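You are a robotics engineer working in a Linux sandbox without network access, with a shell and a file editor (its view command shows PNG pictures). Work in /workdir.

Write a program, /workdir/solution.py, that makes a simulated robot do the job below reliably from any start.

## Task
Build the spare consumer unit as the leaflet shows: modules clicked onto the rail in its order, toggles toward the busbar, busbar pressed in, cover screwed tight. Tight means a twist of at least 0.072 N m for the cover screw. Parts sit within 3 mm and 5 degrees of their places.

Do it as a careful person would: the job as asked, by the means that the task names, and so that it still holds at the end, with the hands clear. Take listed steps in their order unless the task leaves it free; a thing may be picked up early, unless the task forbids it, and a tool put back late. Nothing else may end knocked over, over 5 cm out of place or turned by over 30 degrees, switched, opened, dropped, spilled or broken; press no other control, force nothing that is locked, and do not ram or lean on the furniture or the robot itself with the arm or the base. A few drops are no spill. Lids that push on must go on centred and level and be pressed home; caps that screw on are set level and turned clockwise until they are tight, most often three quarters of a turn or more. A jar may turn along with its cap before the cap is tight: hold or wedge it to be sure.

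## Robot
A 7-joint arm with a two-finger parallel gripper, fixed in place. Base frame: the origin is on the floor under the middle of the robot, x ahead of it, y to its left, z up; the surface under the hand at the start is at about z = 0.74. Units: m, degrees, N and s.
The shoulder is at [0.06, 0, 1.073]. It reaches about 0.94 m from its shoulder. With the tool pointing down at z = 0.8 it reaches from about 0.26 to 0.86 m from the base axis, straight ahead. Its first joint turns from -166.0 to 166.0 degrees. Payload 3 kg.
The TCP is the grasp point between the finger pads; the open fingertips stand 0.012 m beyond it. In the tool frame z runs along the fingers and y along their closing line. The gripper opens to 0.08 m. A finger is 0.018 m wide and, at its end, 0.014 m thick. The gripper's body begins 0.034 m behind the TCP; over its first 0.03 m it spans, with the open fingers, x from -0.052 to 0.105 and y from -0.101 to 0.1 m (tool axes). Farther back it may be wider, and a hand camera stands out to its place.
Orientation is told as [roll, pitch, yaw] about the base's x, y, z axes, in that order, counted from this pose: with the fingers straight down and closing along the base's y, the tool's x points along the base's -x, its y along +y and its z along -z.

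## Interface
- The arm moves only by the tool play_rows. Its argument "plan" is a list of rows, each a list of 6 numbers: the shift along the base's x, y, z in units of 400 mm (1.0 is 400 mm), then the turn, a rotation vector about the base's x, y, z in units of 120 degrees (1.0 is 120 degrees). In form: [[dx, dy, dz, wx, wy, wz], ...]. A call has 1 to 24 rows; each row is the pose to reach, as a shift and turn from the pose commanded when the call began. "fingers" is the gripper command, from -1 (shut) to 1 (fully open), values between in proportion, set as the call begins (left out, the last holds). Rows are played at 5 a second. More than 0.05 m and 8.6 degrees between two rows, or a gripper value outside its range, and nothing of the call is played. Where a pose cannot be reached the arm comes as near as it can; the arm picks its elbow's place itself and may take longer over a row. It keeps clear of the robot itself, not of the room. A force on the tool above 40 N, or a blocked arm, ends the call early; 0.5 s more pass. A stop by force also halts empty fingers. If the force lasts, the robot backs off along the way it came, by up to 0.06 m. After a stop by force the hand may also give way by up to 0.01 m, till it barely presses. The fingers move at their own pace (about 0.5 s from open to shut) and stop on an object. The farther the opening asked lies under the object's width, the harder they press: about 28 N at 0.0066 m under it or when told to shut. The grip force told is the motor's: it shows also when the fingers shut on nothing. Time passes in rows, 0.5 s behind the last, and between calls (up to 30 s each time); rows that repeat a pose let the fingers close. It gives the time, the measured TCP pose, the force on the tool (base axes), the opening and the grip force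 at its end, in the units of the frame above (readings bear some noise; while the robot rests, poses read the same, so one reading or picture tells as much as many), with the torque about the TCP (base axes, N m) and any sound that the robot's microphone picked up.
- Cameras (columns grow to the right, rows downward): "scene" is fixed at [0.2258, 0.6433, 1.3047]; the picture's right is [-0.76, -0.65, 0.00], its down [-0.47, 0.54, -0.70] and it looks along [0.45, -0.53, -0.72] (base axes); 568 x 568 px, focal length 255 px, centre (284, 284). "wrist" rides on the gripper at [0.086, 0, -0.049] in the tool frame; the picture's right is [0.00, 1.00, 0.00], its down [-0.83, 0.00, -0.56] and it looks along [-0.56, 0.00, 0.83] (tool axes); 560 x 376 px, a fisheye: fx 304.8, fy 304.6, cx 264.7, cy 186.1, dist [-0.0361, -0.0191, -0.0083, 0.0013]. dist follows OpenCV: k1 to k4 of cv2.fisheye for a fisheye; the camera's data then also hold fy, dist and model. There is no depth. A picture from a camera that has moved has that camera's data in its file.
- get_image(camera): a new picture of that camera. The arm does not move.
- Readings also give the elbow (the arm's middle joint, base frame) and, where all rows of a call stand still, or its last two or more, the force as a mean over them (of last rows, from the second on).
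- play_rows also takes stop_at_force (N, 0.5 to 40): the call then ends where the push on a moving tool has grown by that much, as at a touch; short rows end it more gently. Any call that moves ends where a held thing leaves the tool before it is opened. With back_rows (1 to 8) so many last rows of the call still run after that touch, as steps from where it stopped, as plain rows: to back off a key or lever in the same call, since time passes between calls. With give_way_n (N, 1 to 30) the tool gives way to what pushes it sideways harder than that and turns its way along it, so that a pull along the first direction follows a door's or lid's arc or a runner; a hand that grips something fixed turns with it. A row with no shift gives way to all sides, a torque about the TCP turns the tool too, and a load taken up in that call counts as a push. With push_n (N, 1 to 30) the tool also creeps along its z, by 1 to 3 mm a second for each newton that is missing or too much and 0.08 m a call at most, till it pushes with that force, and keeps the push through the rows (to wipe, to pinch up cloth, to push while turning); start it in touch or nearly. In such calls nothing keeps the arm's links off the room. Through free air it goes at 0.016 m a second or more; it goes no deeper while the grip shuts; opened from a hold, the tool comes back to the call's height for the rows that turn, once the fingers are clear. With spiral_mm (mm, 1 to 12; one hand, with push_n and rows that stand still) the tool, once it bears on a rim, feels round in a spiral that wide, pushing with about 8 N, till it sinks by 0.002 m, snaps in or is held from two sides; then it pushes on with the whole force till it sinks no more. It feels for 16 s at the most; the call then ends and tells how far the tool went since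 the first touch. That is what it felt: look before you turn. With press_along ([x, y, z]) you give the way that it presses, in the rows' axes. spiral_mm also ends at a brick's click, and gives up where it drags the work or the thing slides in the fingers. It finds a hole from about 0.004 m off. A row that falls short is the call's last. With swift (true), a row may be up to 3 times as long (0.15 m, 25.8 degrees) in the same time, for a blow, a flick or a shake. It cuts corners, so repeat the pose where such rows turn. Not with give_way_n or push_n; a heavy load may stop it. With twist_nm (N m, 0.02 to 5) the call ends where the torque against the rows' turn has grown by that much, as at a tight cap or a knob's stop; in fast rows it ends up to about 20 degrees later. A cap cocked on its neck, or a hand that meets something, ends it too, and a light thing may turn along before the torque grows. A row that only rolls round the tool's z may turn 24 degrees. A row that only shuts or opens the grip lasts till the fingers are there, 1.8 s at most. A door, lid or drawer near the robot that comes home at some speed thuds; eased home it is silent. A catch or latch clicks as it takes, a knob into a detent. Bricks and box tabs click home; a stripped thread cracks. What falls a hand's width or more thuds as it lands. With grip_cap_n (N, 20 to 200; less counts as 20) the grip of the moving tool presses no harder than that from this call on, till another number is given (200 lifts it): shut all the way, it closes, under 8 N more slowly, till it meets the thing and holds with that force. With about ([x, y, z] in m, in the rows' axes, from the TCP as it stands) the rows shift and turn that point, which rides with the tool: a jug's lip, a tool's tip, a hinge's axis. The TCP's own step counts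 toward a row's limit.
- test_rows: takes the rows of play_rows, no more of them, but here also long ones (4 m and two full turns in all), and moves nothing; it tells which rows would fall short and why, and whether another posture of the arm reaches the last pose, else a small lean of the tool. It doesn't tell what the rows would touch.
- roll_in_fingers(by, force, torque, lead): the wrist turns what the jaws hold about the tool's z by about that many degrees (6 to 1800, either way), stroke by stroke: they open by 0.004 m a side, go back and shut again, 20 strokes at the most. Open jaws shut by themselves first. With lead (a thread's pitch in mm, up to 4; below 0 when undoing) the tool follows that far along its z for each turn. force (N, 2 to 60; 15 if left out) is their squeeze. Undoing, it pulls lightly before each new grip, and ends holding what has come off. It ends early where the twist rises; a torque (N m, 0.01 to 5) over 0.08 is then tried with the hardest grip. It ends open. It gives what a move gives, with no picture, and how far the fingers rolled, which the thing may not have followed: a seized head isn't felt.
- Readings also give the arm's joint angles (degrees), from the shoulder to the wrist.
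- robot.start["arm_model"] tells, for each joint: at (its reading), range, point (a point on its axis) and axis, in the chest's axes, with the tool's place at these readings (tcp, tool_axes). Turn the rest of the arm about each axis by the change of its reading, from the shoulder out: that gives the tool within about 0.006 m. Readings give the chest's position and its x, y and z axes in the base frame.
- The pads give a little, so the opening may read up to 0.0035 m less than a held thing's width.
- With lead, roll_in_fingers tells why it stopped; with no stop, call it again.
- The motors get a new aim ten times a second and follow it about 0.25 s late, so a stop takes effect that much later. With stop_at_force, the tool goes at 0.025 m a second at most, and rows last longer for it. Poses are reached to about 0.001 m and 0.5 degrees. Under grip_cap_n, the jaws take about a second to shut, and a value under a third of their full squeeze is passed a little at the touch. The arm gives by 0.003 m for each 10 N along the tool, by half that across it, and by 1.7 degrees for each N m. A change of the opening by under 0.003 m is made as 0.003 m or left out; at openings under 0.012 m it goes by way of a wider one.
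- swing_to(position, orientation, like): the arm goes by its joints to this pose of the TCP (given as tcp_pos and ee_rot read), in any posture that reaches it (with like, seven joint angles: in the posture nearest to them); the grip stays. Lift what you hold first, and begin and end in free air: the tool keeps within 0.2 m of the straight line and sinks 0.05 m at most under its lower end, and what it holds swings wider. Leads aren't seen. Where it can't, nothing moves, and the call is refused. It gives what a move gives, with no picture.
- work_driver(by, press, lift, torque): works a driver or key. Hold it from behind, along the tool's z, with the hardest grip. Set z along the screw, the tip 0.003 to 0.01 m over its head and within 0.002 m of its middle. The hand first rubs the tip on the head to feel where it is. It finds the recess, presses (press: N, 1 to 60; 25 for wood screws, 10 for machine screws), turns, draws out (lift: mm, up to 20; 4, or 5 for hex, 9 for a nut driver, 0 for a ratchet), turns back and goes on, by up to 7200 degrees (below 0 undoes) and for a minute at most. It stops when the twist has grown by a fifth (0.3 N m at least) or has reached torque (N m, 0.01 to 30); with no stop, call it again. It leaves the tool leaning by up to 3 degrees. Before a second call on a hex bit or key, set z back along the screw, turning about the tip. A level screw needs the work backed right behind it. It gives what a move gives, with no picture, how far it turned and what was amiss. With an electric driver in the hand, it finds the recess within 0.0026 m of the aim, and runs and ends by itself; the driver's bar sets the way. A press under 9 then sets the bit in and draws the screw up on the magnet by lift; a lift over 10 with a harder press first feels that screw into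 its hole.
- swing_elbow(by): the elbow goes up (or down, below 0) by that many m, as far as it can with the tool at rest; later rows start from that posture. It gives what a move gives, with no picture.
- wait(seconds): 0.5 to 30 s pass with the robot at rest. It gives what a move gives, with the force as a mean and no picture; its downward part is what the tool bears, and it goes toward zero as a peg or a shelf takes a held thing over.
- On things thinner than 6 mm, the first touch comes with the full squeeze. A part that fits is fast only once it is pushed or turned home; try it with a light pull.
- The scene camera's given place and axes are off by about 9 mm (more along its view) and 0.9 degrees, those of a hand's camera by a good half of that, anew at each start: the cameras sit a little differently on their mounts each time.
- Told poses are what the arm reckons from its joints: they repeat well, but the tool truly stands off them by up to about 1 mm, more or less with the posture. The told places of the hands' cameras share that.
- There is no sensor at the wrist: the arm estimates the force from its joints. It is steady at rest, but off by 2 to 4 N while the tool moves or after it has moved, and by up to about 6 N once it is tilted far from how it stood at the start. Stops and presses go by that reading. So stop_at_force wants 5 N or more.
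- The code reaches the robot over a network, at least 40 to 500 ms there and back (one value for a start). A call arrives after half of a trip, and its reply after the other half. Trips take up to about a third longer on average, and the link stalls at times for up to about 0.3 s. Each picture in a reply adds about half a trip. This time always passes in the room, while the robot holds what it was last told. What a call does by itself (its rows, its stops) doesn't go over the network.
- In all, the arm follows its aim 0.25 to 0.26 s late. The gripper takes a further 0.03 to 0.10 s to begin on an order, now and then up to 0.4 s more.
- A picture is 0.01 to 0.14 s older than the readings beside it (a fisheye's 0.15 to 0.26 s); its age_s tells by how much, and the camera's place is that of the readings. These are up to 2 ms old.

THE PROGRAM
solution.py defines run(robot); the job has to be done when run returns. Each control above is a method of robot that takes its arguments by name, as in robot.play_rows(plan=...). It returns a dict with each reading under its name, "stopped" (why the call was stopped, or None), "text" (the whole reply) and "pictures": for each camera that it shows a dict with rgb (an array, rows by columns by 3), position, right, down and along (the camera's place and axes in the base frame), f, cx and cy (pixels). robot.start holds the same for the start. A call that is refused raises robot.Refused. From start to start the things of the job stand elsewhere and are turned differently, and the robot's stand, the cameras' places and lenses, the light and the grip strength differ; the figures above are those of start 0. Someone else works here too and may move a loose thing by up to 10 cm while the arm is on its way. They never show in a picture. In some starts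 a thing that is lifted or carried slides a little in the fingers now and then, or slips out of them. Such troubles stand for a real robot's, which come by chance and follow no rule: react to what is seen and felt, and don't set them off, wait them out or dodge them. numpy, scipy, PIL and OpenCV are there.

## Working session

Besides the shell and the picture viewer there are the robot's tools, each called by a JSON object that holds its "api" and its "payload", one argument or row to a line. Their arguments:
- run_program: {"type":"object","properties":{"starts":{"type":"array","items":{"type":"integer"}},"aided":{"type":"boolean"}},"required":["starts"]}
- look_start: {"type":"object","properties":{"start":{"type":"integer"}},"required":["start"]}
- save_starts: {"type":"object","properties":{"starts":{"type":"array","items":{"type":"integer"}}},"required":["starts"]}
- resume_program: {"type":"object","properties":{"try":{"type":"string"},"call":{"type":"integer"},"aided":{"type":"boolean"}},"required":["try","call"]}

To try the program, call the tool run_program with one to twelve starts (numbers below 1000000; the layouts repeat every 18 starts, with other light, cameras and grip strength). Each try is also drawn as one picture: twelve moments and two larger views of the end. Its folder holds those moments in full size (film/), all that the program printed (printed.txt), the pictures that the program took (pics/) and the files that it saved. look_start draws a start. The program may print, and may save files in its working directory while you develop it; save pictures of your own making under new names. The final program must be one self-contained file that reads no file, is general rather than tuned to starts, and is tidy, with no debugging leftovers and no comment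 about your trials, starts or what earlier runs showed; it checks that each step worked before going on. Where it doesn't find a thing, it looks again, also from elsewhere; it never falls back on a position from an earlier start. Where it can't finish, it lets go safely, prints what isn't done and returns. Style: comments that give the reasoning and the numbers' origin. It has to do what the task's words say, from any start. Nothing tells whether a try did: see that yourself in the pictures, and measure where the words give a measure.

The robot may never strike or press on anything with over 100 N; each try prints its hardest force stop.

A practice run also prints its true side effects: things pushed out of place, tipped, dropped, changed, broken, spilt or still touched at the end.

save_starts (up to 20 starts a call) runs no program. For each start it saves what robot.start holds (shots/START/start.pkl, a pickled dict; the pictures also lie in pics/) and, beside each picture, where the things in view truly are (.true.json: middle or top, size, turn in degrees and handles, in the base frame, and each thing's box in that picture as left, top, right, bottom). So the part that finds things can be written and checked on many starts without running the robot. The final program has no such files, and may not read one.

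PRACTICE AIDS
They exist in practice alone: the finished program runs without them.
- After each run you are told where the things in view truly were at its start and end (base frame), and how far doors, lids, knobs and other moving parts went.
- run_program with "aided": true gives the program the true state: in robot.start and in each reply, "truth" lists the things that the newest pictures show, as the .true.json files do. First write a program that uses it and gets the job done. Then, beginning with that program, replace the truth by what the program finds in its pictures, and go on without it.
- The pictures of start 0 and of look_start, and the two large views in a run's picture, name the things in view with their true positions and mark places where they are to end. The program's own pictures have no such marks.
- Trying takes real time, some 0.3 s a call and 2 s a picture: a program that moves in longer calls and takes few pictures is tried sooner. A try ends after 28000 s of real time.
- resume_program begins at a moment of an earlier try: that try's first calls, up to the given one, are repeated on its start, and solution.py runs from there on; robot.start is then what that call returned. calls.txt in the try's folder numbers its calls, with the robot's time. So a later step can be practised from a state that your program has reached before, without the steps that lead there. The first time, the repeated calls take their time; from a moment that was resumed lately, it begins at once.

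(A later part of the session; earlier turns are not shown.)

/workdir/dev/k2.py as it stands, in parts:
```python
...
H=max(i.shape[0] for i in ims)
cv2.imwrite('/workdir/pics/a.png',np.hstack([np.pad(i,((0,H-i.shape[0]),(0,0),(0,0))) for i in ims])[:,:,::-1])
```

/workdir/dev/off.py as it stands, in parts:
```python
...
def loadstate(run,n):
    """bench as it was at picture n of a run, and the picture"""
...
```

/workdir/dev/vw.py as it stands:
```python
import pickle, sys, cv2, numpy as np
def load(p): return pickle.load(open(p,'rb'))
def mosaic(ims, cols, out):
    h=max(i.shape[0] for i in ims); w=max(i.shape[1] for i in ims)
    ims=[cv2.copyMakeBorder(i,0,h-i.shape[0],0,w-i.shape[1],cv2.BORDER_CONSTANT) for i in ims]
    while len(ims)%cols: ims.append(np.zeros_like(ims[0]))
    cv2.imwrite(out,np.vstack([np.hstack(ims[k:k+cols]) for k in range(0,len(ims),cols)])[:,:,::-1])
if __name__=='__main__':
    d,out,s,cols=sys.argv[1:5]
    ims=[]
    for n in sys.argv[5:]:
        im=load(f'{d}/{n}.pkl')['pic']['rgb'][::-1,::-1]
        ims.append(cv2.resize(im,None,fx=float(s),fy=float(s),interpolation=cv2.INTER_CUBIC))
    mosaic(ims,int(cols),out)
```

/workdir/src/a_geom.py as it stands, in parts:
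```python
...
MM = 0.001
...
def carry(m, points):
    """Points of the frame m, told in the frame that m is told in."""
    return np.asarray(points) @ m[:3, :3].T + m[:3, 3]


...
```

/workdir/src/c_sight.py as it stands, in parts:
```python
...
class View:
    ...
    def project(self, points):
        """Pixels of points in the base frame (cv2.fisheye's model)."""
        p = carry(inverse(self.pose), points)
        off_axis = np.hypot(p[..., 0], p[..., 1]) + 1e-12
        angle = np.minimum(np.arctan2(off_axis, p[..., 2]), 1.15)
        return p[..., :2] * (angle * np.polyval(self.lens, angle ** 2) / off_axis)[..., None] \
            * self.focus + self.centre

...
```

```bash
cd /workdir; ./lg 034_start47 1155 1430 "sighting|  measure" | sed 's/ yaw-\?0\.[0-9]//g' | cut -c1-200 | head -50; ./lg 034_start47 775 840 "sighting|  measure" | cut -c1-150
```

```text
[1155s v123] DONE mount_cover catches 10
[1164s v125]   screw 1 0.53 (-190.3,-481.5,-8.3) yaw-139.8
[1169s v126]   screw 2 0.62 (-188.9,-474.8,-8.3) yaw-55.6
[1176s v127]   screw 3 0.56 (-196.5,-482.9,-8.3) yaw146.7
[1184s v128]     ! out of reach, approached as far as the arm can: row 1 F [ 1.1 -0.5  1.1] w 0.0277 q [43.2, 13.1, -37.7, 122.5, -6.4, 64.1, -36.2]
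[1202s v132]   screw 1 0.55 (-189.2,-481.0,-8.3) yaw-128.2
[1207s v133]   screw 2 0.63 (-188.7,-475.1,-8.3) yaw-60.6
[1215s v134]   screw 3 0.55 (-196.4,-483.2,-8.3) yaw150.4
[1220s v135]   screw 1 0.46 (-29.7,-465.0,-8.3) yaw-147.3
[1225s v136]   screw 2 0.49 (-28.5,-462.4,-8.3) yaw-89.9
[1297s v152]   screw 1 0.89 (-139.6,125.3,3.7) yaw147.5
[1302s v153]   screw 2 0.89 (-139.6,126.2,3.7) yaw148.1
[1310s v155]   screw 1 0.91 (-139.5,125.5,3.7) yaw149.0
[1315s v156]   screw 2 0.9 (-139.7,126.0,3.7) yaw148.1
[1315s v156] move screw (-139.7,126.0,3.7) yaw148.1 (-144.6,130.1,13.1) y-40 p-2 -> (-140.0,300.0,5.7) yaw-1.9 (-133.8,298.9,15.1) y170 p-2 w19 cost 4.7 
[1325s v157]   screw 3 0.89 (-139.5,124.9,3.7) yaw148.2
[1328s v157]   feel False (-144.9,129.9,17.6) y-40 p-2 F [ 2.2 -0.1 -0.7]
[1333s v157]   feel True (-144.7,130.3,12.2) y-40 p-2 F [-0.5 -0.6  1.8]
[1336s v157]   lowered (-139.7,126.0,3.3) yaw148.1 (-144.4,130.0,12.3) y-40 p-2
[1339s v157] take True w 0.0172
[1348s v158] inspect 0.68 slid 0.3 [ 0.  0. -0.] [0. 0. 0.]
[1355s v158]   feel True (-140.7,291.7,4.6) yaw-1.7 F [ 0.2 -1.1 -0.1]
[1367s v160]   screw 1 0.9 (-140.8,301.2,3.7) yaw-5.3
[1371s v161]   screw 2 0.88 (-141.4,301.5,3.7) yaw-5.2
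[1371s v161] move screw (-141.4,301.5,3.7) yaw-5.2 (-142.4,291.1,15.9) y-95 p50 -> (0.6,113.3,76.0) yaw-45.0 (7.9,120.7,88.2) y-135 p-31 w8 cost 6.4 FINAL
[1382s v161]     posture [36.0, 66.0, 48.0, 90.0, -163.0, -19.0, -91.0]
[1382s v162]   screw 3 0.87 (-141.0,300.7,3.7) yaw-6.1
[1383s v162]     ! the forearm leant on something, up to 18 N F [ 0.5 -0.1 -1.1] w 0.0163 q [35.5, 67.1, 48.1, 90.9, -163.1, -16.3, -92.2]
[1384s v162]     ! the forearm leant on something, up to 43 N / hardest press of base, trunk or arm so far: 42 N / stopped in row 2: the arm was blocked (forearm on somet
[1386s v162]     ! the forearm leant on something, up to 30 N / hardest press of base, trunk or arm so far: 42 N F [-0.4  0.4  0.7] w 0.0163 q [35.2, 67.4, 48.5, 90.7, -1
[1387s v162]     ! the forearm leant on something, up to 22 N / hardest press of base, trunk or arm so far: 42 N F [-0.3  0.4  0. ] w 0.0163 q [35.5, 67.3, 48.3, 90.6, -1
[1387s v162]   feel True (-137.8,291.8,55.6) y-96 p50 F [-0.3  0.4  0. ]
[1387s v162] lower_to TROUBLE the fingers met something on their way to the screw
[1387s v162] take TROUBLE the fingers met something on their way to the screw
[1387s v162] insert TROUBLE the fingers met something on their way to the screw
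[1387s v162] set_screw TROUBLE the fingers met something on their way to the screw
[1388s v162]     ! the forearm leant on something, up to 15 N / hardest press of base, trunk or arm so far: 42 N F [-0.2  0.5  0.1] w 0.0163 q [35.5, 67.3, 48.3, 90.5, -1
[1390s v162]     ! the forearm leant on something, up to 14 N / hardest press of base, trunk or arm so far: 42 N F [2.5 0.5 0.4] w 0.0163 q [37.3, 53.2, 43.3, 95.9, -144.
[1390s v162] freed
[1399s v162]     ! hardest press of base, trunk or arm so far: 42 N F [-0.17 -1.11 -0.9 ] w 0.0163 q [51.8, 46.9, 47.8, 88.5, -30.9, 76.5, 23.4]
[1402s v163]     ! hardest press of base, trunk or arm so far: 42 N F [ 1.2  -0.08 -0.18] w 0.0163 q [66.8, 68.0, 39.3, 57.5, -31.6, 91.4, 17.5]
[1402s v164]   screw 1 0.9 (-140.8,301.4,3.7) yaw-4.9
[1407s v164]     ! hardest press of base, trunk or arm so far: 42 N F [ 1.29 -0.69 -0.78] w 0.0163 q [47.1, 53.8, 51.8, 99.1, -55.9, 58.8, -35.4]
[1407s v165]   screw 2 0.87 (-141.5,301.7,3.7) yaw-6.5
[1407s v165] move screw (-141.5,301.7,3.7) yaw-6.5 (-142.7,291.4,15.9) y-97 p50 -> (0.6,113.3,76.0) yaw-45.0 (7.9,120.7,88.2) y-135 p-31 w8 cost 10.4 FINAL
[1410s v165]     ! hardest press of base, trunk or arm so far: 42 N F [ 1.63 -1.23 -0.86] w 0.0163 q [47.1, 53.8, 51.8, 99.1, -55.9, 58.8, -35.4]
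[1412s v165]     ! out of reach, approached as far as the arm can: row 1 / hardest press of base, trunk or arm so far: 42 N F [-0.2 -0.9 -0.1] w 0.0163 q [83.2, 37.9, 8.2
[1419s v165]     ! hardest press of base, trunk or arm so far: 42 N F [ 2.77 -0.18 -0.98] w 0.0163 q [34.8, 65.9, 49.3, 91.9, -164.8, -16.5, -89.1]
[1419s v165]     posture [35.0, 66.0, 49.0, 92.0, -165.0, -16.0, -89.0]
[1419s v166]   screw 3 0.87 (-140.9,300.7,3.7) yaw-6.6
[775s v92]   feel False (0.9,21.6,20.2) yaw0.0 F [ 0.4 -1.5 -1.4]
[787s v92]   feel True (0.4,20.8,7.3) yaw0.0 F [ 1.1 -1.   2. ]
[791s v92]     ! heard: snap, pop, pop F [ 1.6 -3.1 17.1] w 0.0449 q 
[792s v92]     ! heard: pop, snap, pop F [ 0.3 -0.6 -0.1] w 0.0449 q 
[792s v92]   press True (0.6,20.3,6.0) yaw-0.3 F [ 0.3 -0.6 -0.1]
[794s v92]     ! heard: snap, snap, snap F [ 0.37 -0.86 -0.67] w 0.0568 q 
[795s v92] DONE mount_module blue breaker catches 5
[799s v93] move blue breaker (-114.9,384.9,37.6) yaw-0.1 (-114.9,386.9,58.4) y90 p-0 -> (0.3,36.7,44.2) yaw-0.1 (0.3,38.7,64.9) y90 p0 w45 cost 0.0 FI
[808s v94]   feel False (-114.3,387.0,58.0) y90 p-0 F [ 1.7  0.4 -0.6]
[811s v94]   lowered (-115.0,385.3,37.7) yaw0.1 (-114.5,387.4,58.2) y91 p-0
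[815s v95] take True w 0.0449
[820s v96] inspect 0.7 slid 0.9 [0. 0. 0.] [0. 0. 0.]
[820s v96]   align (0.2,0.6,0.0) yaw-0.0
[824s v96]   feel False (0.7,40.1,19.4) up[0.01, 0.0, 1.0] yaw-0.3 F [0.9 0.9 0.3]
[832s v96]   feel True (0.5,37.2,7.9) yaw0.2 F [ 2.5 -0.8  1.8]
[837s v96]     ! heard: snap, pop F [ 1.1 -5.2 17.8] w 0.0449 q 
[838s v96]     ! heard: snap F [ 2.3 -1.6  2.1] w 0.0449 q 
[838s v96]   press True (0.5,36.7,6.5) yaw0.1 F [ 2.3 -1.6  2.1]
```

```bash
cd /workdir; X="sighting|  measure|  screw |tip|feel|lowered|inspect|test|press|align|take True|posture|FINAL|heard: snap F|(move|travel|take|insert) TROUBLE|DONE mount_module|freed"; ./lg 034_start45 100 2000 "$X" | sed 's/ yaw-\?0\.[0-9]//g' | cut -c1-160 | head -60
```

```text
[146s v30] move red breaker (15.2,190.0,37.7) (15.2,192.0,58.4) y90 p0 -> (-110.0,150.0,37.6) (-110.0,152.0,58.4) y90 p0 w45 cost 0.3 
[156s v31] move red breaker (15.2,190.0,37.7) (15.2,192.0,58.4) y90 p0 -> (-110.0,150.0,37.6) (-110.0,152.0,58.4) y90 p0 w45 cost 0.3 
[193s v35] move main switch (65.4,243.7,17.7) up[-0.0, -1.0, -0.0] yaw142.2 (51.3,225.7,27.5) y-128 p35 -> (-20.0,-500.0,25.6) yaw-30.0 (-24.9,-508.4,48.5) y60 
[254s v41]     ! stopped in row 4: the held thing left the tool; the commanded pose is now the measured one F [-0.6  0.5  0.1] w 0.0 q [38.3, 54.5, -30.6, 78.9,
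[254s v41] mount_module TROUBLE stopped in row 4: the held thing left the tool; the commanded pose is now the measured one
[273s v45] find main switch 0.69 (-16.9,-500.8,25.6) yaw-39.1
[296s v48]     ! stopped in row 4: the held thing left the tool; the commanded pose is now the measured one F [ 0.1 -0.3 -0.9] w 0.0 q [20.8, 43.2, -3.7, 83.9, 
[296s v48] mount_module TROUBLE stopped in row 4: the held thing left the tool; the commanded pose is now the measured one
[312s v52] find main switch 0.7 (39.4,-471.2,5.7) up[0.0, -1.0, 0.0] yaw-46.6
[319s v53] move main switch (39.4,-471.2,5.7) up[0.0, -1.0, 0.0] yaw-46.6 (41.3,-474.8,22.5) y-47 p-0 -> (-20.0,-500.0,5.7) up[-0.0, -1.0, 0.0] yaw120.0 (-21.1,
[359s v57] move main switch (-20.6,-499.2,5.8) up[-0.0, -1.0, -0.0] yaw119.9 (-41.0,-510.9,15.5) y-150 p45 -> (-20.0,-500.0,25.6) yaw-30.0 (-24.9,-508.4,49.2) y
[604s v80]     ! heard: pop F [ 2.   0.1 -1.1] w 0.0448 q [38.7, 43.9, 22.9, 96.9, -22.9, 43.4, -62.9]
[646s v84]     ! heard: snap, pop F [-2.4 -6.5 18.3] w 0.0448 q 
[692s v89] move yellow breaker (15.2,389.7,37.6) (15.2,389.7,56.0) y-180 p35 -> (-30.0,240.0,37.6) yaw120.0 (-30.0,240.0,56.0) y-60 p35 w17 cost 4.9 
[885s v104]   touch 0.9
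[893s v104] DONE mount_busbar catches 10
[939s v109] DONE mount_cover catches 10
[984s v114]   peck [0. 0.] (3.6, 1.5, 0.7)
[1005s v117] set_screw TROUBLE the screw doesn't stand in its hole
[1060s v130] move screw (-145.3,90.4,3.7) yaw39.6 (-143.1,87.7,15.9) y130 p49 -> (-140.0,250.0,3.7) yaw-120.0 (-143.1,251.8,15.9) y-30 p49 w8 cost 11.8 
[1145s v137]   peck [ 0.5 -0.5] (3.6, 1.5, 0.7)
[1250s v137] peck TROUBLE the screw doesn't find its hole
[1250s v137] set_screw TROUBLE the screw doesn't find its hole
[1254s v137]     ! out of reach, approached as far as the arm can: row 1 F [-0.2  0.2  0.4] w 0.0078 q [85.0, 41.8, -16.0, 97.6, -31.9, 37.0, 99.0]
[1333s v142]   peck [ 1. -1.] (3.6, 1.5, 0.7)
[1391s v142] peck TROUBLE the screw doesn't find its hole
[1391s v142] set_screw TROUBLE the screw doesn't find its hole
[1447s v146]     ! heard: thud / stopped in row 5: the held thing left the tool; the commanded pose is now the measured one F [ 0.2 -0.4 -0.6] w 0.0 q [63.2, 34
[1447s v146] set_screw TROUBLE stopped in row 5: the held thing left the tool; the commanded pose is now the measured one
[1538s v162] take False w 0.0159
[1552s v163]     ! stopped in row 4: the held thing left the tool; the commanded pose is now the measured one F [ 0.1 -0.6 -1.7] w 0.0 q [63.8, 40.4, 3.1, 89.1,
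[1552s v163] set_screw TROUBLE stopped in row 4: the held thing left the tool; the commanded pose is now the measured one
[1569s v167] gone ['screwdriver']
[1569s v167] find screwdriver 0.15 (158.9,11.4,43.8) up[-0.01, 0.97, 0.24] yaw40.8
[1782s v213] set_screw TROUBLE there is no way to take the screw
[1782s v213] Traceback (most recent call last):
```

```bash
cd /workdir; ./lg 034_start45 939 1150 "sighting|  measure" | sed 's/ yaw-\?0\.[0-9]//g' | cut -c1-170 | head -64; grep -B6 "DONE set_screw" runs/034_start{36,41,44}/log.txt -h | grep "  screw" | cut -c1-100
```

```text
[939s v109] DONE mount_cover catches 10
[946s v111]   screw 1 0.87 (-171.7,-232.0,29.4) up[-0.14, 0.0, 0.99] yaw73.2
[951s v112]   screw 2 0.81 (-169.5,-231.8,10.7)
[951s v112] move screw (-169.5,-231.8,10.7) (-169.5,-231.8,28.5) y90 p0 -> (0.3,113.3,76.0) (0.3,113.3,93.8) y90 p0 w8 cost 0.0 FINAL
[955s v113]   screw 3 0.81 (-169.7,-231.3,10.7)
[959s v113]   feel False (-169.7,-231.2,32.8) y90 p0 F [-0.5 -1.1 -0.3]
[963s v113]   feel True (-169.5,-230.7,27.8) y90 p-0 F [ 0.   0.3 -1.7]
[966s v113]   lowered (-169.7,-231.3,10.5) (-169.5,-231.0,28.4) y90 p-0
[968s v113] take True w 0.0077
[973s v114] inspect 0.68 slid 0.3 [-0.  0.  0.] [0. 0. 0.]
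[973s v114]   align (0.9,1.1,0.0)
[978s v114]   feel True (8.3,113.4,89.9) F [-0.4 -0.2  0. ]
[978s v114]     tip [  7.2 112.3  71.9] [-0.4 -0.2  0. ] 0.0076
[978s v114]     tip [  7.2 112.3  71.9] [-0.4 -0.2  0. ] 0.0076
[980s v114]     tip [ -0.6 112.4  70.4] [-0.2  0.6 -1. ] 0.0076
[984s v114]   feel True (0.2,114.7,80.8) F [-2.5  1.1 -0.7]
[984s v114]     tip [ -0.7 113.6  62.8] [-2.5  1.1 -0.7] 0.0076
[984s v114]   peck [0. 0.] (3.6, 1.5, 0.7)
[984s v114]     tip [ -0.7 113.6  62.8] [-2.5  1.1 -0.7] 0.0076
[992s v115]   screw 1 0.62 (2.2,113.2,75.5)
[998s v116]   screw 2 0.63 (0.5,111.7,75.1)
[1005s v117]   screw 3 0.55 (0.8,115.0,73.4)
[1005s v117] set_screw TROUBLE the screw doesn't stand in its hole
[1008s v117] freed
[1014s v119]   screw 1 0.75 (9.1,112.3,75.7) yaw-99.6
[1019s v120]   screw 2 0.62 (0.7,111.9,74.7)
[1027s v121]   screw 3 0.56 (1.2,114.3,72.8)
[1046s v126]   screw 1 0.89 (-145.2,90.2,3.7) yaw41.1
[1050s v127]   screw 2 0.88 (-145.6,90.5,3.7) yaw39.7
[1056s v129]   screw 1 0.9 (-145.3,90.0,3.7) yaw40.0
[1060s v130]   screw 2 0.89 (-145.3,90.4,3.7) yaw39.6
[1060s v130] move screw (-145.3,90.4,3.7) yaw39.6 (-143.1,87.7,15.9) y130 p49 -> (-140.0,250.0,3.7) yaw-120.0 (-143.1,251.8,15.9) y-30 p49 w8 cost 11.8 
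[1066s v131]   screw 3 0.88 (-146.0,89.9,3.7) yaw40.3
[1069s v131]   feel False (-143.8,87.7,21.3) y130 p49 F [ 1.2  1.2 -0.2]
[1071s v131]   feel False (-143.6,87.7,13.9) y130 p49 F [0.  2.2 5.1]
[1074s v131]   lowered (-146.0,89.9,3.7) yaw40.3 (-143.1,86.8,16.1) y130 p49
[1077s v131] take True w 0.0078
[1084s v132] inspect 0.68 slid 0.3 [-0.  0.  0.] [0. 0. 0.]
[1090s v132]   feel True (-147.7,254.1,5.5) yaw-120.2 F [-1.8 -1.1 -1.6]
[1100s v134]   screw 1 0.92 (-140.3,249.2,3.7) yaw-122.5
[1104s v135]   screw 2 0.89 (-140.5,249.3,3.7) yaw-122.0
[1104s v135] move screw (-140.5,249.3,3.7) yaw-122.0 (-149.4,254.8,15.9) y148 p50 -> (1.0,114.1,76.0) yaw44.9 (-6.3,121.4,88.2) y-45 p-31 w8 cost 3.5 FINAL
[1108s v136]   screw 3 0.89 (-140.7,248.8,3.7) yaw-121.8
[1112s v136]   feel False (-149.4,254.5,21.2) y148 p50 F [0.3 0.6 0.8]
[1114s v136]   feel False (-149.4,255.0,14.2) y148 p50 F [0.5 0.4 5.5]
[1116s v136]   lowered (-140.7,248.8,3.7) yaw-121.8 (-149.0,254.0,15.8) y148 p50
[1119s v136] take True w 0.0078
[1127s v136]     posture [124.0, 62.0, -63.0, 98.0, 34.0, 42.0, 58.0]
[1127s v137] inspect 0.68 slid 0.3 [0. 0. 0.] [0. 0. 0.]
[1127s v137]   align (0.5,-0.4,0.0)
[1132s v137]   feel True (6.6,112.2,91.7) yaw44.6 F [ 0.1  0.9 -0.4]
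[1132s v137]     tip [  5.9 112.6  73.7] [ 0.1  0.9 -0.4] 0.0078
[1132s v137]     tip [  5.9 112.6  73.7] [ 0.1  0.9 -0.4] 0.0078
[1134s v137]     tip [  0.6 109.5  72.8] [ 4.9 -1.6  2.1] 0.0078
[1137s v137]   feel True (1.3,109.3,90.5) up[-0.01, -0.0, 1.0] yaw45.5 F [ 3.2 -3.5  2.1]
[1137s v137]     tip [  0.6 109.6  72.5] [ 3.2 -3.5  2.1] 0.0078
[1139s v137]     tip [  0.9 114.2  73.1] [4.2 0.4 3.1] 0.0078
[1141s v137]     tip [  1.1 114.   72.6] [4.  0.  1.2] 0.0078
[1145s v137]   feel True (2.1,113.2,89.2) yaw45.6 F [4.9 2.5 2. ]
[1145s v137]     tip [  1.5 113.7  71.2] [4.9 2.5 2. ] 0.0078
[1145s v137]   peck [ 0.5 -0.5] (3.6, 1.5, 0.7)
[1145s v137]     tip [  1.5 113.7  71.2] [4.9 2.5 2. ] 0.0078
[1145s v137]     tip [  1.5 113.7  71.2] [4.9 2.5 2. ] 0.0078
[1147s v137]     tip [ -0.3 111.9  71. ] [ 4.1 -1.6  5. ] 0.0078
[1286s v111]   screw 1 0.72 (-1.2,113.5,78.0) up[0.0, 0.0, 1.0] yaw-0.0
[1292s v112]   screw 2 0.75 (-0.3,113.3,71.5) up[0.0, 0.0, 1.0] yaw-0.0
[1413s v123]   screw 1 0.77 (-0.7,-112.9,77.8) up[0.0, 0.0, 1.0] yaw-0.0
[1418s v124]   screw 2 0.69 (0.1,-114.0,73.7) up[0.0, 0.0, 1.0] yaw-0.0
[1427s v125]   screw 3 0.72 (-0.1,-112.6,70.1) up[0.0, 0.0, 1.0] yaw-0.0
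[1438s v126]   screw 4 0.7 (-0.1,-112.7,70.7) up[0.0, 0.0, 1.0] yaw-0.0
[1083s v97]   screw 1 0.69 (-0.2,112.9,89.5) up[0.0, -0.0, 1.0] yaw-0.0
[1088s v98]   screw 2 0.69 (1.6,112.8,72.6) up[0.0, -0.0, 1.0] yaw-0.0
[1097s v99]   screw 3 0.64 (1.0,113.8,72.7) up[0.0, -0.0, 1.0] yaw-0.0
[1108s v100]   screw 4 0.69 (1.8,113.5,72.6) up[0.0, -0.0, 1.0] yaw-0.0
[1296s v116]   screw 3 0.67 (1.1,-112.9,70.7) up[0.0, -0.0, 1.0] yaw-0.0
[1308s v117]   screw 4 0.72 (1.1,-113.0,71.1) up[0.0, -0.0, 1.0] yaw-0.0
[1006s v120]   screw 1 0.67 (-2.8,112.3,80.3) up[0.0, 0.0, 1.0] yaw0.0
[1010s v121]   screw 2 0.7 (-0.5,113.1,71.4) up[0.0, 0.15, 0.99] yaw142.1
[1018s v122]   screw 3 0.66 (-0.4,113.1,71.3) up[0.0, 0.0, 1.0] yaw0.0
[1028s v123]   screw 4 0.69 (-0.2,113.9,71.4) up[0.0, 0.0, 1.0] yaw0.0
```

```bash
cd /workdir; cat > dev/v2.py <<'E'
"""v2.py run:n:x,y,z ... crops round a board-frame point"""
from off import *
ims=[]
for a in sys.argv[1:]:
    run,ns,p=a.split(':'); p=np.array(p.split(','),float)*MM
    for n in ns.split(','):
        b,v=loadstate(run,int(n)); u=v.project(carry(b.frame,p)).astype(int)
        im=np.pad(v.raw,((50,50),(50,50),(0,0)))[u[1]:u[1]+100,u[0]:u[0]+100]
        im=np.ascontiguousarray(cv2.resize(im,(300,300),interpolation=cv2.INTER_CUBIC)[::-1,::-1]); cv2.putText(im,n,(4,18),0,.6,(0,255,0),2); ims.append(im)
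while len(ims)%5: ims.append(0*ims[0])
cv2.imwrite('/workdir/pics/a.png',np.vstack([np.hstack(ims[i:i+5]) for i in range(0,len(ims),5)])[:,:,::-1])
E
./o v2.py 034_start45:115,116,117:0,113,76 034_start47:125,126,127:-190,-480,-8 034_start45:137,142:0,113,76
```

```text
(no output)
```

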